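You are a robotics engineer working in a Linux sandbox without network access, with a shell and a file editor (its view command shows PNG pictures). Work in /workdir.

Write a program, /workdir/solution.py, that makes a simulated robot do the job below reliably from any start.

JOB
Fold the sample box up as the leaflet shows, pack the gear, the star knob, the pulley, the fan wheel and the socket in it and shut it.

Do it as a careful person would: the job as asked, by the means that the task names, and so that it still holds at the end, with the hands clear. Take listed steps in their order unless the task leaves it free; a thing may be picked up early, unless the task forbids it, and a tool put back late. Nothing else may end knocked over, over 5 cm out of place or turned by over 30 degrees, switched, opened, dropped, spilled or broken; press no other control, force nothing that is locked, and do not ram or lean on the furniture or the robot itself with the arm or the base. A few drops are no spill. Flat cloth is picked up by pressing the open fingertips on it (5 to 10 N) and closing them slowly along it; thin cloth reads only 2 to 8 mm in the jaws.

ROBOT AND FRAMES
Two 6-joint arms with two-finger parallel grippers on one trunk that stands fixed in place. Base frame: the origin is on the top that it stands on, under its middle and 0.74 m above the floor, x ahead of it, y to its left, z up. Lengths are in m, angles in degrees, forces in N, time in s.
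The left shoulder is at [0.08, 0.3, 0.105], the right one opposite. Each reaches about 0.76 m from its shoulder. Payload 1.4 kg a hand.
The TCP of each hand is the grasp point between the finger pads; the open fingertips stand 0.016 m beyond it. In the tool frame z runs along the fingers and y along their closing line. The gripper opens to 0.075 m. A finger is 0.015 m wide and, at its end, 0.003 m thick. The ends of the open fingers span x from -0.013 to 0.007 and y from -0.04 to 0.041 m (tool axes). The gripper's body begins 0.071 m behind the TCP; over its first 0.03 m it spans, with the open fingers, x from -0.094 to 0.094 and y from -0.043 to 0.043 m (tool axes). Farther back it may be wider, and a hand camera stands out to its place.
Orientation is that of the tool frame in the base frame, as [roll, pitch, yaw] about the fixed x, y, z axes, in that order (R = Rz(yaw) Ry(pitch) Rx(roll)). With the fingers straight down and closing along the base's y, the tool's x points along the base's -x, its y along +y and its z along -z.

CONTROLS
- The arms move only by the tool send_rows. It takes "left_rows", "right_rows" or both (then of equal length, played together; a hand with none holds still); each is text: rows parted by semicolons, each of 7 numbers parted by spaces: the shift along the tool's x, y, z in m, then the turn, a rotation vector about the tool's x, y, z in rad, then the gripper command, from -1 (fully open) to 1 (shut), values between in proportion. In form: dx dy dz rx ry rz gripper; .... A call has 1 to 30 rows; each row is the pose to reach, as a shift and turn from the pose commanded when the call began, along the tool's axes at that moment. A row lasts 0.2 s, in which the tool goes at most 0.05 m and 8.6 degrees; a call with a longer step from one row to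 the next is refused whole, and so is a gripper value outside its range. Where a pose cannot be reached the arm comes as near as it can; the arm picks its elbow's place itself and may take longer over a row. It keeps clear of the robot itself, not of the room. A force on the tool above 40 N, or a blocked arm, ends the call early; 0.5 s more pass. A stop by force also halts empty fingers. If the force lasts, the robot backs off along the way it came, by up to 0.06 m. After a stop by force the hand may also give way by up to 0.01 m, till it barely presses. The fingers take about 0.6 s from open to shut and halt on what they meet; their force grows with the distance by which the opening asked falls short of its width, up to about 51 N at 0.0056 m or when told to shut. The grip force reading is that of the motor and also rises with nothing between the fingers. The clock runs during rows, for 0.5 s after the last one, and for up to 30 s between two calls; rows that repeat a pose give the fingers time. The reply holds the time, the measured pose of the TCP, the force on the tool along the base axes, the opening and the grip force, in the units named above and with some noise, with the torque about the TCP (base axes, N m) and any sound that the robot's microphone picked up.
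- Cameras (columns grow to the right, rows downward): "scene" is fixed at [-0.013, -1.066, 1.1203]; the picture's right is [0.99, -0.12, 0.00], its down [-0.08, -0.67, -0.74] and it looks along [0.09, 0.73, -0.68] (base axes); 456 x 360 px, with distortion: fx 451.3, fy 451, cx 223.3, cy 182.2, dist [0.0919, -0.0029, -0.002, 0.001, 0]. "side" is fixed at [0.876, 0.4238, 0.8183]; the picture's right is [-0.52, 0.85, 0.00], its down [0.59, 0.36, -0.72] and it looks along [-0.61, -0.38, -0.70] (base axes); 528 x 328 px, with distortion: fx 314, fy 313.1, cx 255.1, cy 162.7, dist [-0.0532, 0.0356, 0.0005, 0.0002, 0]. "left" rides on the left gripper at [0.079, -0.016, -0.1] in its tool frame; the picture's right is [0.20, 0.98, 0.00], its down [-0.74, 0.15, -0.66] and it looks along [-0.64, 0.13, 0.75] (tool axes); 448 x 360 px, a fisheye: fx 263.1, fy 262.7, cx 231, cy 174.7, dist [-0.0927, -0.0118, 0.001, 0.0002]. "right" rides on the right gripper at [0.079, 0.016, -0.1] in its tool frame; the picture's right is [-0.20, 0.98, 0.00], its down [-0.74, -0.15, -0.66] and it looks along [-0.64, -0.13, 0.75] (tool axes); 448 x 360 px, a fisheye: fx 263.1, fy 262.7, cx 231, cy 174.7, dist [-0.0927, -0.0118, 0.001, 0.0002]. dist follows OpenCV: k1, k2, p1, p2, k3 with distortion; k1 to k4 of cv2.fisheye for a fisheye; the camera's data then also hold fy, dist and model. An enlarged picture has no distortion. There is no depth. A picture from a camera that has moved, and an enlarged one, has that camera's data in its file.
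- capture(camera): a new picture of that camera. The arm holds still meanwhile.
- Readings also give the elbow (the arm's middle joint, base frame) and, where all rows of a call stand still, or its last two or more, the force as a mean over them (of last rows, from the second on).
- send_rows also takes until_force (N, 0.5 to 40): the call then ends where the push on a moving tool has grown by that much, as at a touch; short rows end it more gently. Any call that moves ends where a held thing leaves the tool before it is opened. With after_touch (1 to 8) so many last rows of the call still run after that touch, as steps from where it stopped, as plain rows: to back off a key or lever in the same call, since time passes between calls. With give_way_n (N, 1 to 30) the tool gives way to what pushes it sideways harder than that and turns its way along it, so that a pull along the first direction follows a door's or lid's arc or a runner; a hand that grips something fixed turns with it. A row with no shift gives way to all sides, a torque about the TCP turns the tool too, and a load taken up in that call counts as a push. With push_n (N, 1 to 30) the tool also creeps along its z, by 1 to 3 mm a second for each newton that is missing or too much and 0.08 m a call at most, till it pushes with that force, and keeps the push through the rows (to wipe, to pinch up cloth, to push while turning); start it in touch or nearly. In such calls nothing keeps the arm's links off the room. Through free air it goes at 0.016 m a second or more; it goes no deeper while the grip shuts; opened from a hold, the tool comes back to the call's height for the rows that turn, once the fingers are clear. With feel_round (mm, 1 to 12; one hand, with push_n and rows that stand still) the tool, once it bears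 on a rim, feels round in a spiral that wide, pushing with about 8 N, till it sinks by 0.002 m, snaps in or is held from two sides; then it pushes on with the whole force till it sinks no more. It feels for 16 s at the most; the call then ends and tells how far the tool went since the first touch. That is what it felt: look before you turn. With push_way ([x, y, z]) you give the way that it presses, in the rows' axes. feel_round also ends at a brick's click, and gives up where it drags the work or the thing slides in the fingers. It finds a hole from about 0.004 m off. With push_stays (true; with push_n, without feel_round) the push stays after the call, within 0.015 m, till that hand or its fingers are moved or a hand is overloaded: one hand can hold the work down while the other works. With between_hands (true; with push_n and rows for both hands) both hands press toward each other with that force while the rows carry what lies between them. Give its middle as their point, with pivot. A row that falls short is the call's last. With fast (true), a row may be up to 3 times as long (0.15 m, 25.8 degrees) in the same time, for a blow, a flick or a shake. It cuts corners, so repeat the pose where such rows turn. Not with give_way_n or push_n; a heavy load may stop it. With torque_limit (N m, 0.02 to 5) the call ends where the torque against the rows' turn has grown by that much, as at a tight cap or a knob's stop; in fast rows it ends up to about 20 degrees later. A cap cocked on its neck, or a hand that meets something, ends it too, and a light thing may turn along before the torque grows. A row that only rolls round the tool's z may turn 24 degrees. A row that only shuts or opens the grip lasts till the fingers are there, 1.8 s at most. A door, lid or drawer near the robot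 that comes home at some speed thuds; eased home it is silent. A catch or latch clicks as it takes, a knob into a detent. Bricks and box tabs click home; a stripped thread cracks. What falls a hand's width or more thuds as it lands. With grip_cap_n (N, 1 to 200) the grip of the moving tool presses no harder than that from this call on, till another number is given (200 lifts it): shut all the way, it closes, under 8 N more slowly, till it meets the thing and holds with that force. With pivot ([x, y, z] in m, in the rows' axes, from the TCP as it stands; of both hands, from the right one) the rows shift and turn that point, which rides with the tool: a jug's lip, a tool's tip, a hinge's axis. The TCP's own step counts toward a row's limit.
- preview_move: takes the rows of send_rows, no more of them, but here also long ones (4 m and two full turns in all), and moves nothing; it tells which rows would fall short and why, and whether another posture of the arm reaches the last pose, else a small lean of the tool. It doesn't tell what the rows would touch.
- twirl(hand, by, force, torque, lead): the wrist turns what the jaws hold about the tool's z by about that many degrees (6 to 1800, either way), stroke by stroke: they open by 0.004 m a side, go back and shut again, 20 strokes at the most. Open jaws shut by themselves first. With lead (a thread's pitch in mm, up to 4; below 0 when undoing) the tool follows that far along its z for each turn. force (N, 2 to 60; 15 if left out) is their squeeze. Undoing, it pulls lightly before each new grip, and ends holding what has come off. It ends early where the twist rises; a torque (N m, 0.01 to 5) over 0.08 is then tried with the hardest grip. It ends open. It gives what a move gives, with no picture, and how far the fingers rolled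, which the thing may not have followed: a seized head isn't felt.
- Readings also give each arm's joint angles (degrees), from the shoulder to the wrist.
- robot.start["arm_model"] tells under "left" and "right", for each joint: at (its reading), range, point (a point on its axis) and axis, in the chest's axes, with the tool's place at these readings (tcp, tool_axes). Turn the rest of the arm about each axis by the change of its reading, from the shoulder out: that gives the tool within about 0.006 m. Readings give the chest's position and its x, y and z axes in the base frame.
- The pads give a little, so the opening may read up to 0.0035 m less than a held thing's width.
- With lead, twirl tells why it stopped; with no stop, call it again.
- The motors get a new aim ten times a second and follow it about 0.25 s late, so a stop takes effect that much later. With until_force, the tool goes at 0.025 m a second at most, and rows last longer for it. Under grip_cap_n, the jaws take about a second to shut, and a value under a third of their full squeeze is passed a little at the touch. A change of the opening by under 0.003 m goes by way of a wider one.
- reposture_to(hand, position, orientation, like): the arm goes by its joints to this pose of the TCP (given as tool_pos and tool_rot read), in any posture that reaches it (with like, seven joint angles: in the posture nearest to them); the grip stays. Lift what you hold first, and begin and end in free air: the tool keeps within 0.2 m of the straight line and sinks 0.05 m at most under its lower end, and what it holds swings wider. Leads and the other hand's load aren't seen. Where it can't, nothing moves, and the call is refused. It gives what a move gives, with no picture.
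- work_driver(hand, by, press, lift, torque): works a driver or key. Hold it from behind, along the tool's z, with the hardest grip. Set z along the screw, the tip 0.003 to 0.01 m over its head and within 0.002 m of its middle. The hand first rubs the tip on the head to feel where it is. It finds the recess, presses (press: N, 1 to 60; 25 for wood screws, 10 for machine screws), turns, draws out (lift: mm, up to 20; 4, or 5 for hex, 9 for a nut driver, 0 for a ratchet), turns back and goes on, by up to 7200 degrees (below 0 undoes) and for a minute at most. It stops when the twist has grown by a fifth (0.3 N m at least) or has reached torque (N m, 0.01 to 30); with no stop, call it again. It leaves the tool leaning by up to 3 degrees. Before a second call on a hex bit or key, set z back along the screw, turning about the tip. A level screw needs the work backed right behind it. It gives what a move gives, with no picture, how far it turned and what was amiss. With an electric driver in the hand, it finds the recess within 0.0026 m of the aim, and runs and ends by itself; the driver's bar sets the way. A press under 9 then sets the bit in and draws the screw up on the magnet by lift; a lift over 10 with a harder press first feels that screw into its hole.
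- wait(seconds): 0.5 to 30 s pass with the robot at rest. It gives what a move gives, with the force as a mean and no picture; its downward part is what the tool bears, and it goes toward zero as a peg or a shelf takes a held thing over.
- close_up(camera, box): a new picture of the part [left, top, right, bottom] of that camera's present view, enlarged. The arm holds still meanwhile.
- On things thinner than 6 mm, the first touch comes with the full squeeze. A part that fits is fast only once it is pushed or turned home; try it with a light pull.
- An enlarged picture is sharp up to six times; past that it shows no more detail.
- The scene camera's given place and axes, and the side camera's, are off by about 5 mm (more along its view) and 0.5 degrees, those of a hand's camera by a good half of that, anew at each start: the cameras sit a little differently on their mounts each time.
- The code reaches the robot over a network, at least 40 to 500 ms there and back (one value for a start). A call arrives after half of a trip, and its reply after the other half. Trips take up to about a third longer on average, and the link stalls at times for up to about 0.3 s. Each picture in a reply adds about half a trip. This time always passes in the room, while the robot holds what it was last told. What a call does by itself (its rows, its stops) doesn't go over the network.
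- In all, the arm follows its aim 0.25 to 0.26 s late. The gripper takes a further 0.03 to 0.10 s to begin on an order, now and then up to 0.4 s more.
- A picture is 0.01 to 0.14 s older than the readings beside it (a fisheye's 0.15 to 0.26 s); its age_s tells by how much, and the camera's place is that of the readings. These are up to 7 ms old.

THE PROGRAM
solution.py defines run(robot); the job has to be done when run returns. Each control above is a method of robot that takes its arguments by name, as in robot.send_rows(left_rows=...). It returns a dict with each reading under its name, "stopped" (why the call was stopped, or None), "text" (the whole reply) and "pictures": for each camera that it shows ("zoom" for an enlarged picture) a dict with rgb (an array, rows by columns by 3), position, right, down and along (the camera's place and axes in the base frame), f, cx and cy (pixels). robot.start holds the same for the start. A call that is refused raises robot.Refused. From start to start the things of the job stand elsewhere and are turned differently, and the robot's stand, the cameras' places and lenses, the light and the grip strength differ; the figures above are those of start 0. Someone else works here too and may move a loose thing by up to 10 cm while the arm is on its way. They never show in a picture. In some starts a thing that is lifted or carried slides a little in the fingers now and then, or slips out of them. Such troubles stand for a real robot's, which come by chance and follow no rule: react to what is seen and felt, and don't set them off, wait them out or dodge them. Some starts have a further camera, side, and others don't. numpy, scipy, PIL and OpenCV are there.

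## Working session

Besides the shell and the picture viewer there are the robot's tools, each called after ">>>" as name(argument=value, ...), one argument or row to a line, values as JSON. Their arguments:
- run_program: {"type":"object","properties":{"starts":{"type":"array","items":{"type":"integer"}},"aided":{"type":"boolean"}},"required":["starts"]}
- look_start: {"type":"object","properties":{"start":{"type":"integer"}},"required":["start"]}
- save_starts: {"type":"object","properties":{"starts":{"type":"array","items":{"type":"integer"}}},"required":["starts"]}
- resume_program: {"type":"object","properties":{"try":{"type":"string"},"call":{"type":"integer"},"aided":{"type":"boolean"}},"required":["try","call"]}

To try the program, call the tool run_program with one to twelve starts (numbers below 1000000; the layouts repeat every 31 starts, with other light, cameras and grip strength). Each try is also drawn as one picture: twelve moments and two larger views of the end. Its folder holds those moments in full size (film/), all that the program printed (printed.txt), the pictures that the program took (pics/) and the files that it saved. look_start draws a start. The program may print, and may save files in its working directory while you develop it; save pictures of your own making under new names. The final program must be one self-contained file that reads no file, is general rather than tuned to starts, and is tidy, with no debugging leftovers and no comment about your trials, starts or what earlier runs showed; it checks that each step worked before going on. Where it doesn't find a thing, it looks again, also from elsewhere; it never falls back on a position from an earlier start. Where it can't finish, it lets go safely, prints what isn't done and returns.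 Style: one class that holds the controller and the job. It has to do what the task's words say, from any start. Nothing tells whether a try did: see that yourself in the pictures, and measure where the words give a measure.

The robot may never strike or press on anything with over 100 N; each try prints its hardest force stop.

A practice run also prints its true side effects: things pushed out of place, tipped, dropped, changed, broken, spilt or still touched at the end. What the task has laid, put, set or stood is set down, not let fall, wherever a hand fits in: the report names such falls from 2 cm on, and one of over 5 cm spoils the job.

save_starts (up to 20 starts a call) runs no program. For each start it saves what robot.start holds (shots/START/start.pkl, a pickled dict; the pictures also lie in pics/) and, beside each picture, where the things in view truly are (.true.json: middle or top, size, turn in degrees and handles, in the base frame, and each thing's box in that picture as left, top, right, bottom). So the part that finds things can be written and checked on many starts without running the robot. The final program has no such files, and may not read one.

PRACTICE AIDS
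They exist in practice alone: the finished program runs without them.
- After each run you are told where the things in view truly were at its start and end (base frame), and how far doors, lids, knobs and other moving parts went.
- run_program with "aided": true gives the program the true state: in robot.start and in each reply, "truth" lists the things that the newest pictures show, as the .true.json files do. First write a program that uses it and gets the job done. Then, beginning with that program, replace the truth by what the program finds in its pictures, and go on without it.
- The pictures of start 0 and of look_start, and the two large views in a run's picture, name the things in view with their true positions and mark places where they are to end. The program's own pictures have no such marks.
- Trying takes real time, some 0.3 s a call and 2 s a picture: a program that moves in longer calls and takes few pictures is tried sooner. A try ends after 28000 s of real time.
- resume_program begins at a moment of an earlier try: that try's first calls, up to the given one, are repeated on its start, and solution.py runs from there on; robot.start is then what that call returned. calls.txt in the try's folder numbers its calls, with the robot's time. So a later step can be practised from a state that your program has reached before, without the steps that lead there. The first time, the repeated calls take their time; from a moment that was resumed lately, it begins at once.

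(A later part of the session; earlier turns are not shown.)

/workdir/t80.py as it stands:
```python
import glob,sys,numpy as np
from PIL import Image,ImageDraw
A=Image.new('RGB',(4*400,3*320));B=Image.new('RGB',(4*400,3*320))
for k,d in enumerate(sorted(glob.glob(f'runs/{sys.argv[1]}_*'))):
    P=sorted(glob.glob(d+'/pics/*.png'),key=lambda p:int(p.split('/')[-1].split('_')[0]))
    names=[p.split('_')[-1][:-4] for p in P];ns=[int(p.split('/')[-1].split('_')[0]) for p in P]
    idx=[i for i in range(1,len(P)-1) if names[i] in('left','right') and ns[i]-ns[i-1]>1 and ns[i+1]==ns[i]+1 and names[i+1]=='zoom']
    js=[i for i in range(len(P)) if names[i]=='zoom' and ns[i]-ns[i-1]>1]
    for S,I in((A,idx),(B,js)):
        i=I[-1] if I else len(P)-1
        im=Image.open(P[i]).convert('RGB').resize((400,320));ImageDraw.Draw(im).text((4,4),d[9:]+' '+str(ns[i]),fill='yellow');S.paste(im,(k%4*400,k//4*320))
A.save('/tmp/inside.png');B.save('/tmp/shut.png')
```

>>> run_program(
  starts=[501324,653903,410221,302343,171716,220084,911275,718343,37535,374685,541738,502047],
)

```text
start 501324: the program ran to its end; ended at 988 s after 623 calls; force stops 0; side effects: none; picture: runs/065_start501324/film.png
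truly, at the start (base frame, m): sample box middle [0.194, 0.099, 0.002], turned 73.0 degrees; gear middle [0.258, 0.496, 0.017], turned -179.0 degrees; sample box inside top [0.192, 0.1, 0.003], turned 73.0 degrees; star knob middle [0.178, 0.494, 0.017], turned -179.0 degrees; pulley middle [0.259, 0.418, 0.017], turned -179.0 degrees; fan wheel middle [0.179, 0.416, 0.017], turned -179.0 degrees; socket middle [0.261, 0.34, 0.017], turned -179.0 degrees; sample board middle [0.219, 0.423, 0.004], turned -179.0 degrees; sample box left front ear middle [0.259, -0.035, 0.002], turned to -0.0 degrees (shut 90.0, open 0.0); sample box right back ear middle [0.132, 0.233, 0.002], turned to 0.0 degrees (shut 90.0, open 0.0); sample box right lid wing middle [0.036, 0.252, 0.002], turned to 0.0 degrees (shut 90.0, open 0.0); sample box right side middle [0.226, 0.204, 0.002], turned to 0.0 degrees (shut 90.0, open 0.0); sample box inner wall middle [0.338, 0.055, 0.002], turned to 0.0 degrees (shut 90.0, open 0.0); sample box wall top middle [0.314, 0.062, 0.002], turned to -0.0 degrees (shut 90.0, open 0.0); sample box left side middle [0.162, -0.005, 0.002], turned to 0.0 degrees (shut 90.0, open 0.0); sample box front wall middle [0.289, 0.07, 0.002], turned to -0.0 degrees (shut 90.0, open 0.0)
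truly, at the end (base frame, m): sample box middle [0.279, -0.024, 0.002], turned -2.0 degrees; sample box inside top [0.279, -0.022, 0.003], turned -2.0 degrees; star knob middle [0.332, 0.008, 0.012], turned 168.0 degrees; pulley middle [0.235, -0.05, 0.012], turned -172.0 degrees; fan wheel middle [0.33, -0.055, 0.012], turned -136.0 degrees; socket middle [0.282, -0.026, 0.012], turned -151.0 degrees; sample board middle [0.219, 0.423, 0.004], turned -179.0 degrees; sample box back wall middle [0.282, 0.054, 0.024], turned to 87.3 degrees (shut 90.0, open 0.0); sample box right back ear middle [0.342, 0.048, 0.023], turned to 89.4 degrees (shut 90.0, open 0.0); sample box left back ear middle [0.221, 0.052, 0.024], turned to 89.4 degrees (shut 90.0, open 0.0); sample box lid middle [0.279, -0.017, 0.046], turned to 93.4 degrees (shut 90.0, open 0.0); sample box right lid wing middle [0.359, -0.022, 0.029], turned to 97.1 degrees (shut 90.0, open 0.0); sample box right side middle [0.365, -0.027, 0.024], turned to 91.0 degrees (shut 90.0, open 0.0); sample box left lid wing middle [0.2, -0.017, 0.029], turned to 98.5 degrees (shut 90.0, open 0.0); sample box left side middle [0.193, -0.021, 0.024], turned to 90.6 degrees (shut 90.0, open 0.0); box leaflet middle [-0.155, -0.287, 0.133], turned 106.0 degrees
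truly, parts that move: sample box left front ear turns from 90 (shut) to 0 (open) degrees: -0 at the start, -15.9 to 144.5 on the way, 89.6 at the end; sample box right back ear turns from 90 (shut) to 0 (open) degrees: 0 at the start, -20.7 to 151.1 on the way, 89.4 at the end; sample box right lid wing turns from 90 (shut) to 0 (open) degrees: 0 at the start, 0 to 169.1 on the way, 97.1 at the end; sample box right side turns from 90 (shut) to 0 (open) degrees: 0 at the start, 0 to 143.4 on the way, 91 at the end; sample box inner wall turns from 90 (shut) to 0 (open) degrees: 0 at the start, 0 to 107.7 on the way, 87.6 at the end; sample box wall top turns from 90 (shut) to 0 (open) degrees: -0 at the start, -0 to 105.1 on the way, 91.5 at the end; sample box left side turns from 90 (shut) to 0 (open) degrees: 0 at the start, 0 to 141.8 on the way, 90.6 at the end; sample box front wall turns from 90 (shut) to 0 (open) degrees: -0 at the start, -0.1 to 92.3 on the way, 89.4 at the end

start 653903: the program ran to its end; ended at 912 s after 582 calls; force stops 0; side effects: none; picture: runs/065_start653903/film.png
truly, at the start (base frame, m): sample box middle [0.233, 0.062, 0.002], turned 57.0 degrees; gear middle [0.514, 0.391, 0.017], turned -147.0 degrees; sample box inside top [0.232, 0.063, 0.003], turned 57.0 degrees; star knob middle [0.447, 0.347, 0.017], turned -147.0 degrees; pulley middle [0.557, 0.326, 0.017], turned -147.0 degrees; fan wheel middle [0.49, 0.282, 0.017], turned -147.0 degrees; socket middle [0.6, 0.261, 0.017], turned -147.0 degrees; sample board middle [0.52, 0.309, 0.004], turned -147.0 degrees; sample box right side middle [0.293, 0.153, 0.002], turned to 0.0 degrees (shut 90.0, open 0.0); sample box right front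 ear middle [0.378, 0.098, 0.002], turned to -0.0 degrees (shut 90.0, open 0.0); sample box right back ear middle [0.21, 0.207, 0.002], turned to 0.0 degrees (shut 90.0, open 0.0); sample box left front ear middle [0.259, -0.085, 0.002], turned to -0.0 degrees (shut 90.0, open 0.0); sample box right lid wing middle [0.123, 0.252, 0.002], turned to 0.0 degrees (shut 90.0, open 0.0); sample box inner wall middle [0.36, -0.02, 0.002], turned to 0.0 degrees (shut 90.0, open 0.0); sample box wall top middle [0.338, -0.006, 0.002], turned to -0.0 degrees (shut 90.0, open 0.0); sample box front wall middle [0.316, 0.008, 0.002], turned to -0.0 degrees (shut 90.0, open 0.0)
truly, at the end (base frame, m): sample box middle [0.31, -0.021, 0.002], turned 1.0 degrees; gear middle [0.261, 0.019, 0.012], turned -152.0 degrees; sample box inside top [0.31, -0.02, 0.003], turned 1.0 degrees; star knob middle [0.356, 0.022, 0.012], turned -137.0 degrees; pulley middle [0.266, -0.048, 0.012], turned 131.0 degrees; fan wheel middle [0.361, -0.046, 0.012], turned -151.0 degrees; socket middle [0.308, -0.018, 0.012], turned -165.0 degrees; sample board middle [0.52, 0.31, 0.004], turned -147.0 degrees; sample box back wall middle [0.31, 0.056, 0.024], turned to 87.3 degrees (shut 90.0, open 0.0); sample box right back ear middle [0.371, 0.053, 0.024], turned to 89.3 degrees (shut 90.0, open 0.0); sample box left back ear middle [0.248, 0.051, 0.024], turned to 89.4 degrees (shut 90.0, open 0.0); sample box lid middle [0.31, -0.014, 0.046], turned to 93.3 degrees (shut 90.0, open 0.0); sample box right lid wing middle [0.39, -0.016, 0.029], turned to 99.6 degrees (shut 90.0, open 0.0); sample box left lid wing middle [0.229, -0.018, 0.029], turned to 92.4 degrees (shut 90.0, open 0.0); sample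 box right side middle [0.397, -0.021, 0.024], turned to 89.4 degrees (shut 90.0, open 0.0); sample box left side middle [0.224, -0.022, 0.024], turned to 89.4 degrees (shut 90.0, open 0.0)
truly, parts that move: sample box right side turns from 90 (shut) to 0 (open) degrees: 0 at the start, 0 to 142 on the way, 89.4 at the end; sample box right front ear turns from 90 (shut) to 0 (open) degrees: -0 at the start, -16.6 to 148.1 on the way, 89.6 at the end; sample box right back ear turns from 90 (shut) to 0 (open) degrees: 0 at the start, -16.6 to 155.5 on the way, 89.3 at the end; sample box left front ear turns from 90 (shut) to 0 (open) degrees: -0 at the start, -18 to 137.3 on the way, 89.6 at the end; sample box right lid wing turns from 90 (shut) to 0 (open) degrees: 0 at the start, 0 to 172 on the way, 99.6 at the end; sample box inner wall turns from 90 (shut) to 0 (open) degrees: 0 at the start, 0 to 106.4 on the way, 87.3 at the end; sample box wall top turns from 90 (shut) to 0 (open) degrees: -0 at the start, -0 to 101.3 on the way, 91.8 at the end; sample box front wall turns from 90 (shut) to 0 (open) degrees: -0 at the start, -0 to 92.3 on the way, 89.3 at the end

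start 410221: the program ran to its end; ended at 1199 s after 610 calls; force stops 0; side effects: none; picture: runs/065_start410221/film.png
truly, at the start (base frame, m): sample box middle [0.189, -0.005, 0.002], turned 51.0 degrees; gear middle [0.451, 0.28, 0.017], turned -147.0 degrees; sample box inside top [0.188, -0.004, 0.003], turned 51.0 degrees; star knob middle [0.384, 0.237, 0.017], turned -147.0 degrees; pulley middle [0.494, 0.215, 0.017], turned -147.0 degrees; fan wheel middle [0.426, 0.171, 0.017], turned -147.0 degrees; socket middle [0.536, 0.149, 0.017], turned -147.0 degrees; sample board middle [0.457, 0.198, 0.004], turned -147.0 degrees; sample box inner wall middle [0.306, -0.1, 0.002], turned to 0.0 degrees (shut 90.0, open 0.0); sample box wall top middle [0.286, -0.084, 0.002], turned to -0.0 degrees (shut 90.0, open 0.0); sample box left front ear middle [0.2, -0.154, 0.002], turned to -0.0 degrees (shut 90.0, open 0.0); sample box right side middle [0.258, 0.079, 0.002], turned to 0.0 degrees (shut 90.0, open 0.0); sample box right back ear middle [0.181, 0.141, 0.002], turned to 0.0 degrees (shut 90.0, open 0.0); sample box front wall middle [0.266, -0.068, 0.002], turned to -0.0 degrees (shut 90.0, open 0.0); sample box right front ear middle [0.337, 0.015, 0.002], turned to -0.0 degrees (shut 90.0, open 0.0); sample box right lid wing middle [0.099, 0.195, 0.002], turned to 0.0 degrees (shut 90.0, open 0.0)
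truly, at the end (base frame, m): sample box middle [0.308, -0.021, 0.002], turned 0.0 degrees; gear middle [0.262, 0.012, 0.012], turned 137.0 degrees; sample box inside top [0.308, -0.02, 0.003], turned 0.0 degrees; star knob middle [0.355, 0.011, 0.012], turned 179.0 degrees; pulley middle [0.259, -0.053, 0.012], turned 142.0 degrees; fan wheel middle [0.357, -0.051, 0.012], turned 160.0 degrees; socket middle [0.308, -0.018, 0.012], turned 180.0 degrees; sample board middle [0.457, 0.198, 0.004], turned -147.0 degrees; sample box back wall middle [0.308, 0.056, 0.024], turned to 87.3 degrees (shut 90.0, open 0.0); sample box right back ear middle [0.37, 0.052, 0.024], turned to 89.4 degrees (shut 90.0, open 0.0); sample box left back ear middle [0.247, 0.052, 0.024], turned to 89.4 degrees (shut 90.0, open 0.0); sample box lid middle [0.308, -0.014, 0.045], turned to 93.5 degrees (shut 90.0, open 0.0); sample box right lid wing middle [0.388, -0.018, 0.028], turned to 94.8 degrees (shut 90.0, open 0.0); sample box left lid wing middle [0.227, -0.017, 0.028], turned to 93.3 degrees (shut 90.0, open 0.0); sample box right side middle [0.395, -0.022, 0.024], turned to 89.3 degrees (shut 90.0, open 0.0); sample box left side middle [0.221, -0.021, 0.024], turned to 89.3 degrees (shut 90.0, open 0.0)
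truly, parts that move: sample box inner wall turns from 90 (shut) to 0 (open) degrees: 0 at the start, 0 to 107.6 on the way, 90.3 at the end; sample box wall top turns from 90 (shut) to 0 (open) degrees: -0 at the start, -0 to 99.3 on the way, 88.8 at the end; sample box left front ear turns from 90 (shut) to 0 (open) degrees: -0 at the start, -17.8 to 139.2 on the way, 89.6 at the end; sample box right side turns from 90 (shut) to 0 (open) degrees: 0 at the start, 0 to 141.9 on the way, 89.3 at the end; sample box right back ear turns from 90 (shut) to 0 (open) degrees: 0 at the start, -16.1 to 151.1 on the way, 89.4 at the end; sample box front wall turns from 90 (shut) to 0 (open) degrees: -0 at the start, -0 to 90.7 on the way, 89.3 at the end; sample box right front ear turns from 90 (shut) to 0 (open) degrees: -0 at the start, -16.1 to 141.6 on the way, 89.6 at the end; sample box right lid wing turns from 90 (shut) to 0 (open) degrees: 0 at the start, 0 to 163.7 on the way, 94.8 at the end

start 302343: the program ran to its end; ended at 1151 s after 710 calls; force stops 0; side effects: none; picture: runs/065_start302343/film.png
truly, at the start (base frame, m): sample box middle [0.187, -0.006, 0.002], turned 45.0 degrees; gear middle [0.409, 0.382, 0.017], turned -132.0 degrees; sample box inside top [0.186, -0.004, 0.003], turned 45.0 degrees; star knob middle [0.355, 0.323, 0.017], turned -132.0 degrees; pulley middle [0.466, 0.33, 0.017], turned -132.0 degrees; fan wheel middle [0.413, 0.27, 0.017], turned -132.0 degrees; socket middle [0.524, 0.278, 0.017], turned -132.0 degrees; sample board middle [0.435, 0.304, 0.004], turned -132.0 degrees; sample box inner wall middle [0.293, -0.113, 0.002], turned to 0.0 degrees (shut 90.0, open 0.0); sample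 box wall top middle [0.275, -0.095, 0.002], turned to -0.0 degrees (shut 90.0, open 0.0); sample box right back ear middle [0.196, 0.141, 0.002], turned to 0.0 degrees (shut 90.0, open 0.0); sample box right side middle [0.265, 0.071, 0.002], turned to 0.0 degrees (shut 90.0, open 0.0); sample box left front ear middle [0.181, -0.155, 0.002], turned to -0.0 degrees (shut 90.0, open 0.0); sample box front wall middle [0.257, -0.076, 0.002], turned to -0.0 degrees (shut 90.0, open 0.0); sample box right lid wing middle [0.12, 0.204, 0.002], turned to 0.0 degrees (shut 90.0, open 0.0); sample box right front ear middle [0.336, -0.002, 0.002], turned to -0.0 degrees (shut 90.0, open 0.0)
truly, at the end (base frame, m): sample box middle [0.31, -0.018, 0.002], turned -1.0 degrees; sample box inside top [0.31, -0.017, 0.003], turned -1.0 degrees; star knob middle [0.355, 0.012, 0.012], turned -128.0 degrees; pulley middle [0.263, -0.049, 0.012], turned -126.0 degrees; socket middle [0.311, -0.017, 0.012], turned -151.0 degrees; sample board middle [0.435, 0.304, 0.004], turned -132.0 degrees; sample box back wall middle [0.311, 0.059, 0.024], turned to 87.3 degrees (shut 90.0, open 0.0); sample box right back ear middle [0.372, 0.054, 0.024], turned to 89.4 degrees (shut 90.0, open 0.0); sample box left back ear middle [0.25, 0.056, 0.024], turned to 89.4 degrees (shut 90.0, open 0.0); sample box lid middle [0.31, -0.011, 0.045], turned to 94.2 degrees (shut 90.0, open 0.0); sample box right lid wing middle [0.392, -0.015, 0.027], turned to 92.3 degrees (shut 90.0, open 0.0); sample box left lid wing middle [0.229, -0.013, 0.027], turned to 93.3 degrees (shut 90.0, open 0.0); sample box right side middle [0.397, -0.019, 0.024], turned to 90.5 degrees (shut 90.0, open 0.0);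 sample box left side middle [0.224, -0.017, 0.024], turned to 89.4 degrees (shut 90.0, open 0.0)
truly, parts that move: sample box inner wall turns from 90 (shut) to 0 (open) degrees: 0 at the start, 0 to 108.8 on the way, 88.3 at the end; sample box wall top turns from 90 (shut) to 0 (open) degrees: -0 at the start, -0 to 100.2 on the way, 90.8 at the end; sample box right back ear turns from 90 (shut) to 0 (open) degrees: 0 at the start, -19.8 to 149.6 on the way, 89.4 at the end; sample box right side turns from 90 (shut) to 0 (open) degrees: 0 at the start, 0 to 143.1 on the way, 90.5 at the end; sample box left front ear turns from 90 (shut) to 0 (open) degrees: -0 at the start, -16.7 to 142 on the way, 89.6 at the end; sample box front wall turns from 90 (shut) to 0 (open) degrees: -0 at the start, -6.8 to 92.2 on the way, 89.3 at the end; sample box right lid wing turns from 90 (shut) to 0 (open) degrees: 0 at the start, 0 to 163.6 on the way, 92.3 at the end; sample box right front ear turns from 90 (shut) to 0 (open) degrees: -0 at the start, -19.8 to 144.5 on the way, 89.6 at the end
Trying again to fold the right front ear: no posture was found for the arms.
Trying again to fold the right front ear: no posture was found for the arms.
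Trying again to fold the right front ear: no posture was found for the arms.
Trying again to fold the right front ear: no posture was found for the arms.
Trying again to fold the right front ear: the left arm was stopped: out of reach.

start 171716: the program ran to its end; ended at 1044 s after 588 calls; force stops 0; side effects: none; picture: runs/065_start171716/film.png
truly, at the start (base frame, m): sample box middle [0.188, 0.028, 0.002], turned 40.0 degrees; gear middle [0.453, 0.29, 0.017], turned -140.0 degrees; sample box inside top [0.187, 0.029, 0.003], turned 40.0 degrees; star knob middle [0.391, 0.239, 0.017], turned -140.0 degrees; pulley middle [0.503, 0.23, 0.017], turned -140.0 degrees; fan wheel middle [0.441, 0.179, 0.017], turned -140.0 degrees; socket middle [0.553, 0.17, 0.017], turned -140.0 degrees; sample board middle [0.468, 0.209, 0.004], turned -140.0 degrees; sample box right back ear middle [0.207, 0.173, 0.002], turned to 0.0 degrees (shut 90.0, open 0.0); sample box right side middle [0.271, 0.098, 0.002], turned to 0.0 degrees (shut 90.0, open 0.0); sample box inner wall middle [0.285, -0.087, 0.002], turned to 0.0 degrees (shut 90.0, open 0.0); sample box right lid wing middle [0.137, 0.242, 0.002], turned to 0.0 degrees (shut 90.0, open 0.0); sample box wall top middle [0.269, -0.068, 0.002], turned to -0.0 degrees (shut 90.0, open 0.0); sample box right front ear middle [0.337, 0.02, 0.002], turned to -0.0 degrees (shut 90.0, open 0.0); sample box left front ear middle [0.17, -0.12, 0.002], turned to -0.0 degrees (shut 90.0, open 0.0); sample box front wall middle [0.252, -0.048, 0.002], turned to -0.0 degrees (shut 90.0, open 0.0)
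truly, at the end (base frame, m): sample box middle [0.309, -0.022, 0.002], turned 0.0 degrees; gear middle [0.263, 0.009, 0.012], turned -172.0 degrees; sample box inside top [0.309, -0.02, 0.003], turned 0.0 degrees; star knob middle [0.355, 0.01, 0.012], turned -179.0 degrees; pulley middle [0.263, -0.053, 0.012], turned 179.0 degrees; fan wheel middle [0.356, -0.052, 0.012], turned 171.0 degrees; socket middle [0.306, -0.021, 0.012], turned 89.0 degrees; sample board middle [0.468, 0.209, 0.004], turned -140.0 degrees; sample box back wall middle [0.309, 0.056, 0.024], turned to 87.3 degrees (shut 90.0, open 0.0); sample box right back ear middle [0.37, 0.052, 0.024], turned to 89.4 degrees (shut 90.0, open 0.0); sample box left back ear middle [0.248, 0.052, 0.024], turned to 89.4 degrees (shut 90.0, open 0.0); sample box lid middle [0.309, -0.015, 0.045], turned to 94.0 degrees (shut 90.0, open 0.0); sample box right lid wing middle [0.39, -0.017, 0.028], turned to 93.0 degrees (shut 90.0, open 0.0); sample box left lid wing middle [0.228, -0.017, 0.028], turned to 93.2 degrees (shut 90.0, open 0.0); sample box right side middle [0.396, -0.022, 0.024], turned to 89.8 degrees (shut 90.0, open 0.0); sample box left side middle [0.222, -0.022, 0.024], turned to 89.4 degrees (shut 90.0, open 0.0)
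truly, parts that move: sample box right back ear turns from 90 (shut) to 0 (open) degrees: 0 at the start, -18.7 to 150.4 on the way, 89.4 at the end; sample box right side turns from 90 (shut) to 0 (open) degrees: 0 at the start, 0 to 142.7 on the way, 89.8 at the end; sample box inner wall turns from 90 (shut) to 0 (open) degrees: 0 at the start, 0 to 108.9 on the way, 88.9 at the end; sample box right lid wing turns from 90 (shut) to 0 (open) degrees: 0 at the start, 0 to 163.1 on the way, 93 at the end; sample box wall top turns from 90 (shut) to 0 (open) degrees: -0 at the start, -0 to 101.5 on the way, 90.2 at the end; sample box right front ear turns from 90 (shut) to 0 (open) degrees: -0 at the start, -18.7 to 144.2 on the way, 89.6 at the end; sample box left front ear turns from 90 (shut) to 0 (open) degrees: -0 at the start, -17.2 to 136.6 on the way, 89.6 at the end; sample box front wall turns from 90 (shut) to 0 (open) degrees: -0 at the start, -0 to 91.5 on the way, 89.3 at the end

start 220084: the program ran to its end; ended at 1218 s after 599 calls; force stops 0; side effects: none; picture: runs/065_start220084/film.png
truly, at the start (base frame, m): sample box middle [0.225, 0.061, 0.002], turned 37.0 degrees; gear middle [0.558, 0.211, 0.017], turned 61.0 degrees; sample box inside top [0.224, 0.063, 0.003], turned 37.0 degrees; star knob middle [0.597, 0.281, 0.017], turned 61.0 degrees; pulley middle [0.49, 0.249, 0.017], turned 61.0 degrees; fan wheel middle [0.529, 0.319, 0.017], turned 61.0 degrees; socket middle [0.422, 0.288, 0.017], turned 61.0 degrees; sample board middle [0.515, 0.281, 0.004], turned 61.0 degrees; sample box right back ear middle [0.252, 0.206, 0.002], turned to 0.0 degrees (shut 90.0, open 0.0); sample box right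 side middle [0.312, 0.127, 0.002], turned to 0.0 degrees (shut 90.0, open 0.0); sample box right lid wing middle [0.185, 0.277, 0.002], turned to 0.0 degrees (shut 90.0, open 0.0); sample box right front ear middle [0.373, 0.046, 0.002], turned to -0.0 degrees (shut 90.0, open 0.0); sample box inner wall middle [0.316, -0.059, 0.002], turned to 0.0 degrees (shut 90.0, open 0.0); sample box wall top middle [0.301, -0.038, 0.002], turned to -0.0 degrees (shut 90.0, open 0.0); sample box back wall middle [0.165, 0.14, 0.002], turned to -0.0 degrees (shut 90.0, open 0.0); sample box left front ear middle [0.2, -0.086, 0.002], turned to -0.0 degrees (shut 90.0, open 0.0)
truly, at the end (base frame, m): sample box middle [0.307, -0.024, 0.002], turned 0.0 degrees; gear middle [0.256, 0.015, 0.012], turned 61.0 degrees; sample box inside top [0.307, -0.022, 0.003], turned 0.0 degrees; star knob middle [0.352, 0.014, 0.012], turned 57.0 degrees; pulley middle [0.257, -0.048, 0.012], turned 15.0 degrees; fan wheel middle [0.356, -0.051, 0.012], turned 59.0 degrees; socket middle [0.312, -0.023, 0.012], turned 76.0 degrees; sample board middle [0.515, 0.282, 0.004], turned 61.0 degrees; sample box back wall middle [0.306, 0.054, 0.024], turned to 87.3 degrees (shut 90.0, open 0.0); sample box right back ear middle [0.368, 0.05, 0.024], turned to 89.4 degrees (shut 90.0, open 0.0); sample box left back ear middle [0.245, 0.049, 0.024], turned to 89.4 degrees (shut 90.0, open 0.0); sample box lid middle [0.307, -0.017, 0.045], turned to 94.1 degrees (shut 90.0, open 0.0); sample box right lid wing middle [0.387, -0.019, 0.028], turned to 94.0 degrees (shut 90.0, open 0.0); sample box left lid wing middle [0.226, -0.02, 0.028], turned to 95.5 degrees (shut 90.0, open 0.0); sample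 box right side middle [0.393, -0.023, 0.024], turned to 89.4 degrees (shut 90.0, open 0.0); sample box left side middle [0.22, -0.024, 0.024], turned to 89.7 degrees (shut 90.0, open 0.0)
truly, parts that move: sample box right back ear turns from 90 (shut) to 0 (open) degrees: 0 at the start, -11 to 155.4 on the way, 89.4 at the end; sample box right side turns from 90 (shut) to 0 (open) degrees: 0 at the start, 0 to 139.7 on the way, 89.4 at the end; sample box right lid wing turns from 90 (shut) to 0 (open) degrees: 0 at the start, 0 to 161.5 on the way, 94 at the end; sample box right front ear turns from 90 (shut) to 0 (open) degrees: -0 at the start, -11 to 145.6 on the way, 89.6 at the end; sample box inner wall turns from 90 (shut) to 0 (open) degrees: 0 at the start, 0 to 106.3 on the way, 89 at the end; sample box wall top turns from 90 (shut) to 0 (open) degrees: -0 at the start, -0 to 100.9 on the way, 90.1 at the end; sample box back wall turns from 90 (shut) to 0 (open) degrees: -0 at the start, -0.7 to 90.6 on the way, 87.3 at the end; sample box left front ear turns from 90 (shut) to 0 (open) degrees: -0 at the start, -19.1 to 135.9 on the way, 89.6 at the end
Trying again to fold the right front ear: no posture was found for the arms.

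start 911275: the program ran to its end; ended at 1231 s after 640 calls; force stops 0; side effects: none; picture: runs/065_start911275/film.png
truly, at the start (base frame, m): sample box middle [0.267, -0.172, 0.002], turned 92.0 degrees; gear middle [0.34, 0.168, 0.017], turned 101.0 degrees; sample box inside top [0.265, -0.172, 0.003], turned 92.0 degrees; star knob middle [0.324, 0.247, 0.017], turned 101.0 degrees; pulley middle [0.263, 0.153, 0.017], turned 101.0 degrees; fan wheel middle [0.247, 0.231, 0.017], turned 101.0 degrees; socket middle [0.187, 0.137, 0.017], turned 101.0 degrees; sample box left front ear middle [0.372, -0.277, 0.002], turned to -0.0 degrees (shut 90.0, open 0.0); sample box left side middle [0.27, -0.281, 0.002], turned to 0.0 degrees (shut 90.0, open 0.0); sample box wall top middle [0.392, -0.167, 0.002], turned to -0.0 degrees (shut 90.0, open 0.0); sample box inner wall middle [0.417, -0.167, 0.002], turned to 0.0 degrees (shut 90.0, open 0.0); sample box front wall middle [0.366, -0.168, 0.002], turned to -0.0 degrees (shut 90.0, open 0.0); sample board middle [0.261, 0.193, 0.004], turned 101.0 degrees; sample box left back ear middle [0.172, -0.284, 0.002], turned to 0.0 degrees (shut 90.0, open 0.0); sample box right front ear middle [0.365, -0.059, 0.002], turned to -0.0 degrees (shut 90.0, open 0.0); sample box back wall middle [0.167, -0.175, 0.002], turned to -0.0 degrees (shut 90.0, open 0.0)
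truly, at the end (base frame, m): sample box middle [0.312, -0.033, 0.002], turned 179.0 degrees; gear middle [0.358, -0.066, 0.012], turned -155.0 degrees; sample box inside top [0.312, -0.034, 0.003], turned 179.0 degrees; star knob middle [0.268, -0.066, 0.012], turned -157.0 degrees; pulley middle [0.364, -0.003, 0.012], turned -165.0 degrees; fan wheel middle [0.27, -0.003, 0.012], turned -153.0 degrees; socket middle [0.311, -0.033, 0.012], turned 179.0 degrees; sample board middle [0.261, 0.193, 0.004], turned 101.0 degrees; box leaflet middle [-0.062, -0.594, 0.133], turned 106.0 degrees; sample box wall top middle [0.314, 0.041, 0.047], turned to 90.1 degrees (shut 90.0, open 0.0); sample box front wall middle [0.314, 0.044, 0.024], turned to 89.3 degrees (shut 90.0, open 0.0); sample box inner wall middle [0.313, 0.037, 0.024], turned to 89.0 degrees (shut 90.0, open 0.0); sample box left front ear middle [0.372, 0.039, 0.024], turned to 89.6 degrees (shut 90.0, open 0.0); sample box right front ear middle [0.255, 0.042, 0.024], turned to 89.6 degrees (shut 90.0, open 0.0); sample box lid flap middle [0.313, 0.033, 0.026], turned to 85.8 degrees (shut 90.0, open 0.0); sample box lid middle [0.312, -0.04, 0.045], turned to 93.8 degrees (shut 90.0, open 0.0)
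truly, parts that move: sample box left front ear turns from 90 (shut) to 0 (open) degrees: -0 at the start, -14.5 to 142.9 on the way, 89.6 at the end; sample box left side turns from 90 (shut) to 0 (open) degrees: 0 at the start, 0 to 141.4 on the way, 89.3 at the end; sample box wall top turns from 90 (shut) to 0 (open) degrees: -0 at the start, -0 to 104.9 on the way, 90.1 at the end; sample box inner wall turns from 90 (shut) to 0 (open) degrees: 0 at the start, 0 to 109.7 on the way, 89 at the end; sample box front wall turns from 90 (shut) to 0 (open) degrees: -0 at the start, -0 to 92 on the way, 89.3 at the end; sample box left back ear turns from 90 (shut) to 0 (open) degrees: 0 at the start, -14.5 to 151 on the way, 89.4 at the end; sample box right front ear turns from 90 (shut) to 0 (open) degrees: -0 at the start, -22.6 to 142.3 on the way, 89.6 at the end; sample box back wall turns from 90 (shut) to 0 (open) degrees: -0 at the start, -0.4 to 91.1 on the way, 87.3 at the end

start 718343: the program ran to its end; ended at 915 s after 610 calls; force stops 0; side effects: none; picture: runs/065_start718343/film.png
truly, at the start (base frame, m): sample box middle [0.218, 0.056, 0.002], turned 37.0 degrees; gear middle [0.438, 0.294, 0.017], turned 19.0 degrees; sample box inside top [0.217, 0.058, 0.003], turned 37.0 degrees; star knob middle [0.513, 0.321, 0.017], turned 19.0 degrees; pulley middle [0.412, 0.368, 0.017], turned 19.0 degrees; fan wheel middle [0.488, 0.394, 0.017], turned 19.0 degrees; socket middle [0.386, 0.441, 0.017], turned 19.0 degrees; sample board middle [0.452, 0.375, 0.004], turned 19.0 degrees; sample box right back ear middle [0.246, 0.2, 0.002], turned to 0.0 degrees (shut 90.0, open 0.0); sample box right side middle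 [0.306, 0.122, 0.002], turned to 0.0 degrees (shut 90.0, open 0.0); sample box right lid wing middle [0.18, 0.273, 0.002], turned to 0.0 degrees (shut 90.0, open 0.0); sample box inner wall middle [0.308, -0.064, 0.002], turned to 0.0 degrees (shut 90.0, open 0.0); sample box right front ear middle [0.366, 0.04, 0.002], turned to -0.0 degrees (shut 90.0, open 0.0); sample box wall top middle [0.293, -0.044, 0.002], turned to -0.0 degrees (shut 90.0, open 0.0); sample box back wall middle [0.159, 0.136, 0.002], turned to -0.0 degrees (shut 90.0, open 0.0); sample box left front ear middle [0.192, -0.09, 0.002], turned to -0.0 degrees (shut 90.0, open 0.0)
truly, at the end (base frame, m): sample box middle [0.308, -0.017, 0.002], turned 0.0 degrees; gear middle [0.261, 0.018, 0.012], turned 13.0 degrees; sample box inside top [0.308, -0.015, 0.003], turned 0.0 degrees; star knob middle [0.355, 0.018, 0.012], turned 27.0 degrees; pulley middle [0.262, -0.044, 0.012], turned 17.0 degrees; fan wheel middle [0.355, -0.045, 0.012], turned -14.0 degrees; socket middle [0.31, -0.014, 0.012], turned -2.0 degrees; sample board middle [0.452, 0.375, 0.004], turned 19.0 degrees; sample box back wall middle [0.308, 0.06, 0.024], turned to 87.3 degrees (shut 90.0, open 0.0); sample box right back ear middle [0.37, 0.056, 0.024], turned to 89.4 degrees (shut 90.0, open 0.0); sample box left back ear middle [0.247, 0.057, 0.024], turned to 89.4 degrees (shut 90.0, open 0.0); sample box lid middle [0.308, -0.01, 0.045], turned to 94.0 degrees (shut 90.0, open 0.0); sample box right lid wing middle [0.389, -0.013, 0.028], turned to 94.2 degrees (shut 90.0, open 0.0); sample box left lid wing middle [0.227, -0.012, 0.028], turned to 92.6 degrees (shut 90.0, open 0.0); sample box right side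 middle [0.395, -0.018, 0.024], turned to 89.4 degrees (shut 90.0, open 0.0); sample box left side middle [0.221, -0.017, 0.024], turned to 89.7 degrees (shut 90.0, open 0.0)
truly, parts that move: sample box right back ear turns from 90 (shut) to 0 (open) degrees: 0 at the start, -20.3 to 156 on the way, 89.4 at the end; sample box right side turns from 90 (shut) to 0 (open) degrees: 0 at the start, 0 to 143.3 on the way, 89.4 at the end; sample box right lid wing turns from 90 (shut) to 0 (open) degrees: 0 at the start, 0 to 165.9 on the way, 94.2 at the end; sample box inner wall turns from 90 (shut) to 0 (open) degrees: 0 at the start, 0 to 106.7 on the way, 88.3 at the end; sample box right front ear turns from 90 (shut) to 0 (open) degrees: -0 at the start, -20.3 to 131.4 on the way, 89.6 at the end; sample box wall top turns from 90 (shut) to 0 (open) degrees: -0 at the start, -0 to 100.9 on the way, 90.8 at the end; sample box back wall turns from 90 (shut) to 0 (open) degrees: -0 at the start, -0.3 to 90.6 on the way, 87.3 at the end; sample box left front ear turns from 90 (shut) to 0 (open) degrees: -0 at the start, -14.9 to 136.4 on the way, 89.6 at the end
Trying again to pack the fan wheel: the fan wheel has been moved.

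start 37535: the program ran to its end; ended at 978 s after 604 calls; force stops 0; side effects: none; picture: runs/065_start37535/film.png
truly, at the start (base frame, m): sample box middle [0.265, 0.107, 0.002], turned 40.0 degrees; gear middle [0.478, 0.186, 0.017], turned 40.0 degrees; sample box inside top [0.264, 0.108, 0.003], turned 40.0 degrees; star knob middle [0.539, 0.238, 0.017], turned 40.0 degrees; pulley middle [0.428, 0.246, 0.017], turned 40.0 degrees; fan wheel middle [0.489, 0.297, 0.017], turned 40.0 degrees; socket middle [0.377, 0.305, 0.017], turned 40.0 degrees; sample board middle [0.462, 0.267, 0.004], turned 40.0 degrees; sample box right back ear middle [0.285, 0.253, 0.002], turned to 0.0 degrees (shut 90.0, open 0.0); sample box right side middle [0.349, 0.177, 0.002], turned to 0.0 degrees (shut 90.0, open 0.0); sample box right lid wing middle [0.215, 0.321, 0.002], turned to 0.0 degrees (shut 90.0, open 0.0); sample box right front ear middle [0.414, 0.099, 0.002], turned to -0.0 degrees (shut 90.0, open 0.0); sample box back wall middle [0.201, 0.183, 0.002], turned to -0.0 degrees (shut 90.0, open 0.0); sample box lid middle [0.141, 0.255, 0.002], turned to 0.0 degrees (shut 90.0, open 0.0); sample box front wall middle [0.329, 0.031, 0.002], turned to -0.0 degrees (shut 90.0, open 0.0); sample box wall top middle [0.346, 0.011, 0.002], turned to -0.0 degrees (shut 90.0, open 0.0)
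truly, at the end (base frame, m): sample box middle [0.311, -0.018, 0.002], turned 0.0 degrees; gear middle [0.262, 0.017, 0.012], turned 2.0 degrees; sample box inside top [0.311, -0.016, 0.003], turned 0.0 degrees; star knob middle [0.357, 0.017, 0.012], turned 48.0 degrees; pulley middle [0.264, -0.044, 0.012], turned 8.0 degrees; fan wheel middle [0.358, -0.047, 0.012], turned 35.0 degrees; socket middle [0.31, -0.014, 0.012], turned 45.0 degrees; sample board middle [0.462, 0.267, 0.004], turned 40.0 degrees; sample box back wall middle [0.31, 0.06, 0.024], turned to 87.3 degrees (shut 90.0, open 0.0); sample box right back ear middle [0.372, 0.056, 0.024], turned to 89.4 degrees (shut 90.0, open 0.0); sample box left back ear middle [0.249, 0.055, 0.024], turned to 89.3 degrees (shut 90.0, open 0.0); sample box lid middle [0.311, -0.011, 0.045], turned to 93.6 degrees (shut 90.0, open 0.0); sample box right lid wing middle [0.392, -0.013, 0.028], turned to 92.2 degrees (shut 90.0, open 0.0); sample box right side middle [0.397, -0.017, 0.024], turned to 89.3 degrees (shut 90.0, open 0.0); sample box left lid wing middle [0.23, -0.014, 0.028], turned to 93.7 degrees (shut 90.0, open 0.0); sample box left side middle [0.224, -0.018, 0.024], turned to 89.3 degrees (shut 90.0, open 0.0)
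truly, parts that move: sample box right back ear turns from 90 (shut) to 0 (open) degrees: 0 at the start, -11.7 to 150.4 on the way, 89.4 at the end; sample box right side turns from 90 (shut) to 0 (open) degrees: 0 at the start, 0 to 140.1 on the way, 89.3 at the end; sample box right lid wing turns from 90 (shut) to 0 (open) degrees: 0 at the start, 0 to 164.9 on the way, 92.2 at the end; sample box right front ear turns from 90 (shut) to 0 (open) degrees: -0 at the start, -11.7 to 145 on the way, 89.6 at the end; sample box back wall turns from 90 (shut) to 0 (open) degrees: -0 at the start, -0.4 to 90.6 on the way, 87.3 at the end; sample box lid turns from 90 (shut) to 0 (open) degrees: 0 at the start, -0.6 to 93.6 on the way, 93.6 at the end; sample box front wall turns from 90 (shut) to 0 (open) degrees: -0 at the start, -0 to 91.7 on the way, 89.3 at the end; sample box wall top turns from 90 (shut) to 0 (open) degrees: -0 at the start, -0 to 98.7 on the way, 88.3 at the end

start 374685: the program ran to its end; ended at 999 s after 582 calls; force stops 0; side effects: none; picture: runs/065_start374685/film.png
truly, at the start (base frame, m): sample box middle [0.284, 0.092, 0.002], turned 53.0 degrees; gear middle [0.391, 0.469, 0.017], turned -141.0 degrees; sample box inside top [0.283, 0.093, 0.003], turned 53.0 degrees; star knob middle [0.329, 0.419, 0.017], turned -141.0 degrees; pulley middle [0.44, 0.409, 0.017], turned -141.0 degrees; fan wheel middle [0.378, 0.358, 0.017], turned -141.0 degrees; socket middle [0.489, 0.348, 0.017], turned -141.0 degrees; sample board middle [0.405, 0.388, 0.004], turned -141.0 degrees; sample box right side middle [0.35, 0.18, 0.002], turned to 0.0 degrees (shut 90.0, open 0.0); sample box right back ear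 middle [0.271, 0.239, 0.002], turned to 0.0 degrees (shut 90.0, open 0.0); sample box right front ear middle [0.431, 0.118, 0.002], turned to -0.0 degrees (shut 90.0, open 0.0); sample box right lid wing middle [0.187, 0.289, 0.002], turned to 0.0 degrees (shut 90.0, open 0.0); sample box back wall middle [0.205, 0.152, 0.002], turned to -0.0 degrees (shut 90.0, open 0.0); sample box left front ear middle [0.3, -0.056, 0.002], turned to -0.0 degrees (shut 90.0, open 0.0); sample box front wall middle [0.364, 0.033, 0.002], turned to -0.0 degrees (shut 90.0, open 0.0); sample box wall top middle [0.384, 0.017, 0.002], turned to -0.0 degrees (shut 90.0, open 0.0)
truly, at the end (base frame, m): sample box middle [0.312, -0.021, 0.002], turned 0.0 degrees; gear middle [0.266, 0.011, 0.012], turned -143.0 degrees; sample box inside top [0.312, -0.02, 0.003], turned 0.0 degrees; star knob middle [0.358, 0.011, 0.012], turned -146.0 degrees; pulley middle [0.267, -0.05, 0.012], turned -159.0 degrees; fan wheel middle [0.359, -0.052, 0.012], turned -137.0 degrees; socket middle [0.312, -0.02, 0.012], turned 180.0 degrees; sample board middle [0.405, 0.388, 0.004], turned -141.0 degrees; sample box back wall middle [0.312, 0.056, 0.024], turned to 87.3 degrees (shut 90.0, open 0.0); sample box right back ear middle [0.373, 0.052, 0.024], turned to 89.4 degrees (shut 90.0, open 0.0); sample box left back ear middle [0.251, 0.052, 0.024], turned to 89.4 degrees (shut 90.0, open 0.0); sample box lid middle [0.312, -0.014, 0.045], turned to 93.6 degrees (shut 90.0, open 0.0); sample box right lid wing middle [0.393, -0.017, 0.028], turned to 94.5 degrees (shut 90.0, open 0.0); sample box left lid wing middle [0.231, -0.017, 0.028], turned to 92.7 degrees (shut 90.0, open 0.0); sample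 box right side middle [0.399, -0.021, 0.024], turned to 89.3 degrees (shut 90.0, open 0.0); sample box left side middle [0.226, -0.022, 0.024], turned to 89.3 degrees (shut 90.0, open 0.0)
truly, parts that move: sample box right side turns from 90 (shut) to 0 (open) degrees: 0 at the start, 0 to 141.7 on the way, 89.3 at the end; sample box right back ear turns from 90 (shut) to 0 (open) degrees: 0 at the start, -15.7 to 153.6 on the way, 89.4 at the end; sample box right front ear turns from 90 (shut) to 0 (open) degrees: -0 at the start, -15.8 to 145 on the way, 89.6 at the end; sample box right lid wing turns from 90 (shut) to 0 (open) degrees: 0 at the start, 0 to 164.5 on the way, 94.5 at the end; sample box back wall turns from 90 (shut) to 0 (open) degrees: -0 at the start, -0.3 to 91.4 on the way, 87.3 at the end; sample box left front ear turns from 90 (shut) to 0 (open) degrees: -0 at the start, -14.6 to 138.7 on the way, 89.6 at the end; sample box front wall turns from 90 (shut) to 0 (open) degrees: -0 at the start, -0 to 92 on the way, 89.3 at the end; sample box wall top turns from 90 (shut) to 0 (open) degrees: -0 at the start, -0 to 101 on the way, 89.1 at the end

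start 541738: the program ran to its end; ended at 1094 s after 602 calls; force stops 0; side effects: none; picture: runs/065_start541738/film.png
truly, at the start (base frame, m): sample box middle [0.231, 0.062, 0.002], turned 43.0 degrees; gear middle [0.478, 0.371, 0.017], turned -117.0 degrees; sample box inside top [0.23, 0.064, 0.003], turned 43.0 degrees; star knob middle [0.442, 0.299, 0.017], turned -117.0 degrees; pulley middle [0.548, 0.335, 0.017], turned -117.0 degrees; fan wheel middle [0.511, 0.264, 0.017], turned -117.0 degrees; socket middle [0.617, 0.299, 0.017], turned -117.0 degrees; sample board middle [0.524, 0.302, 0.004], turned -117.0 degrees; sample box right back ear middle [0.243, 0.209, 0.002], turned to 0.0 degrees (shut 90.0, open 0.0); sample box right side middle [0.311, 0.137, 0.002], turned to 0.0 degrees (shut 90.0, open 0.0); sample box right lid wing middle [0.169, 0.273, 0.002], turned to 0.0 degrees (shut 90.0, open 0.0); sample box right front ear middle [0.381, 0.063, 0.002], turned to -0.0 degrees (shut 90.0, open 0.0); sample box inner wall middle [0.335, -0.047, 0.002], turned to 0.0 degrees (shut 90.0, open 0.0); sample box left front ear middle [0.222, -0.086, 0.002], turned to -0.0 degrees (shut 90.0, open 0.0); sample box wall top middle [0.317, -0.029, 0.002], turned to -0.0 degrees (shut 90.0, open 0.0); sample box back wall middle [0.163, 0.135, 0.002], turned to -0.0 degrees (shut 90.0, open 0.0)
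truly, at the end (base frame, m): sample box middle [0.309, -0.023, 0.002], turned -1.0 degrees; gear middle [0.261, 0.014, 0.012], turned -114.0 degrees; sample box inside top [0.309, -0.021, 0.003], turned -1.0 degrees; star knob middle [0.357, 0.012, 0.012], turned -119.0 degrees; pulley middle [0.264, -0.053, 0.012], turned -113.0 degrees; fan wheel middle [0.357, -0.055, 0.012], turned -127.0 degrees; socket middle [0.311, -0.021, 0.012], turned -75.0 degrees; sample board middle [0.524, 0.302, 0.004], turned -117.0 degrees; sample box back wall middle [0.311, 0.055, 0.024], turned to 87.3 degrees (shut 90.0, open 0.0); sample box right back ear middle [0.372, 0.049, 0.024], turned to 89.3 degrees (shut 90.0, open 0.0); sample box left back ear middle [0.25, 0.052, 0.024], turned to 89.4 degrees (shut 90.0, open 0.0); sample box lid middle [0.309, -0.016, 0.046], turned to 93.3 degrees (shut 90.0, open 0.0); sample box right lid wing middle [0.389, -0.02, 0.029], turned to 97.8 degrees (shut 90.0, open 0.0); sample box left lid wing middle [0.228, -0.017, 0.029], turned to 92.2 degrees (shut 90.0, open 0.0); sample box right side middle [0.396, -0.025, 0.024], turned to 89.2 degrees (shut 90.0, open 0.0); sample box left side middle [0.223, -0.021, 0.024], turned to 89.8 degrees (shut 90.0, open 0.0)
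truly, parts that move: sample box right back ear turns from 90 (shut) to 0 (open) degrees: 0 at the start, -14.6 to 151 on the way, 89.3 at the end; sample box right side turns from 90 (shut) to 0 (open) degrees: 0 at the start, 0 to 141.5 on the way, 89.2 at the end; sample box right lid wing turns from 90 (shut) to 0 (open) degrees: 0 at the start, 0 to 172 on the way, 97.8 at the end; sample box right front ear turns from 90 (shut) to 0 (open) degrees: -0 at the start, -14.6 to 147 on the way, 89.6 at the end; sample box inner wall turns from 90 (shut) to 0 (open) degrees: 0 at the start, 0 to 108.4 on the way, 88.9 at the end; sample box left front ear turns from 90 (shut) to 0 (open) degrees: -0 at the start, -19.4 to 137.8 on the way, 89.6 at the end; sample box wall top turns from 90 (shut) to 0 (open) degrees: -0 at the start, -0 to 100 on the way, 90.2 at the end; sample box back wall turns from 90 (shut) to 0 (open) degrees: -0 at the start, -0.2 to 90.6 on the way, 87.3 at the end

start 502047: the program ran to its end; ended at 994 s after 607 calls; force stops 0; side effects: none; picture: runs/065_start502047/film.png
truly, at the start (base frame, m): sample box middle [0.229, 0.063, 0.002], turned 39.0 degrees; gear middle [0.513, 0.158, 0.017], turned 45.0 degrees; sample box inside top [0.227, 0.065, 0.003], turned 39.0 degrees; star knob middle [0.57, 0.215, 0.017], turned 45.0 degrees; pulley middle [0.458, 0.213, 0.017], turned 45.0 degrees; fan wheel middle [0.514, 0.27, 0.017], turned 45.0 degrees; socket middle [0.403, 0.268, 0.017], turned 45.0 degrees; sample board middle [0.49, 0.237, 0.004], turned 45.0 degrees; sample box right back ear middle [0.251, 0.209, 0.002], turned to 0.0 degrees (shut 90.0, open 0.0); sample box right side middle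 [0.313, 0.132, 0.002], turned to 0.0 degrees (shut 90.0, open 0.0); sample box right lid wing middle [0.182, 0.278, 0.002], turned to 0.0 degrees (shut 90.0, open 0.0); sample box right front ear middle [0.377, 0.053, 0.002], turned to -0.0 degrees (shut 90.0, open 0.0); sample box inner wall middle [0.323, -0.054, 0.002], turned to 0.0 degrees (shut 90.0, open 0.0); sample box back wall middle [0.166, 0.141, 0.002], turned to -0.0 degrees (shut 90.0, open 0.0); sample box wall top middle [0.307, -0.034, 0.002], turned to -0.0 degrees (shut 90.0, open 0.0); sample box left front ear middle [0.208, -0.084, 0.002], turned to -0.0 degrees (shut 90.0, open 0.0)
truly, at the end (base frame, m): sample box middle [0.306, -0.019, 0.002], turned 0.0 degrees; gear middle [0.266, 0.014, 0.012], turned -92.0 degrees; sample box inside top [0.306, -0.017, 0.003], turned 0.0 degrees; star knob middle [0.361, 0.013, 0.012], turned 13.0 degrees; pulley middle [0.259, -0.049, 0.012], turned -45.0 degrees; fan wheel middle [0.354, -0.049, 0.012], turned 5.0 degrees; socket middle [0.309, -0.019, 0.012], turned 30.0 degrees; sample board middle [0.49, 0.237, 0.004], turned 45.0 degrees; sample box back wall middle [0.307, 0.059, 0.024], turned to 87.2 degrees (shut 90.0, open 0.0); sample box right back ear middle [0.368, 0.054, 0.024], turned to 89.3 degrees (shut 90.0, open 0.0); sample box left back ear middle [0.246, 0.055, 0.024], turned to 89.3 degrees (shut 90.0, open 0.0); sample box lid middle [0.306, -0.012, 0.046], turned to 93.0 degrees (shut 90.0, open 0.0); sample box right lid wing middle [0.387, -0.015, 0.029], turned to 94.7 degrees (shut 90.0, open 0.0); sample box left lid wing middle [0.226, -0.014, 0.029], turned to 94.4 degrees (shut 90.0, open 0.0); sample box right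 side middle [0.393, -0.02, 0.024], turned to 89.2 degrees (shut 90.0, open 0.0); sample box left side middle [0.22, -0.018, 0.024], turned to 89.2 degrees (shut 90.0, open 0.0)
truly, parts that move: sample box right back ear turns from 90 (shut) to 0 (open) degrees: 0 at the start, -26.6 to 145.4 on the way, 89.3 at the end; sample box right side turns from 90 (shut) to 0 (open) degrees: 0 at the start, 0 to 145.6 on the way, 89.2 at the end; sample box right lid wing turns from 90 (shut) to 0 (open) degrees: 0 at the start, 0 to 166.1 on the way, 94.7 at the end; sample box right front ear turns from 90 (shut) to 0 (open) degrees: -0 at the start, -26.6 to 143.8 on the way, 89.6 at the end; sample box inner wall turns from 90 (shut) to 0 (open) degrees: 0 at the start, 0 to 108.5 on the way, 91.2 at the end; sample box back wall turns from 90 (shut) to 0 (open) degrees: -0 at the start, -0.3 to 91.4 on the way, 87.2 at the end; sample box wall top turns from 90 (shut) to 0 (open) degrees: -0 at the start, -0 to 98 on the way, 87.9 at the end; sample box left front ear turns from 90 (shut) to 0 (open) degrees: -0 at the start, -18.6 to 134.2 on the way, 89.6 at the end
```

```bash
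cd /workdir && python3 t80.py 065 && tail -n 8 runs/065_*/printed.txt
```

```text
==> runs/065_start171716/printed.txt <==

==> runs/065_start220084/printed.txt <==
Trying again to fold the right front ear: no posture was found for the arms.

==> runs/065_start302343/printed.txt <==
Trying again to fold the right front ear: no posture was found for the arms.
Trying again to fold the right front ear: no posture was found for the arms.
Trying again to fold the right front ear: no posture was found for the arms.
Trying again to fold the right front ear: no posture was found for the arms.
Trying again to fold the right front ear: the left arm was stopped: out of reach.

==> runs/065_start374685/printed.txt <==

==> runs/065_start37535/printed.txt <==

==> runs/065_start410221/printed.txt <==

==> runs/065_start501324/printed.txt <==

==> runs/065_start502047/printed.txt <==

==> runs/065_start541738/printed.txt <==

==> runs/065_start653903/printed.txt <==

==> runs/065_start718343/printed.txt <==
Trying again to pack the fan wheel: the fan wheel has been moved.

==> runs/065_start911275/printed.txt <==
```

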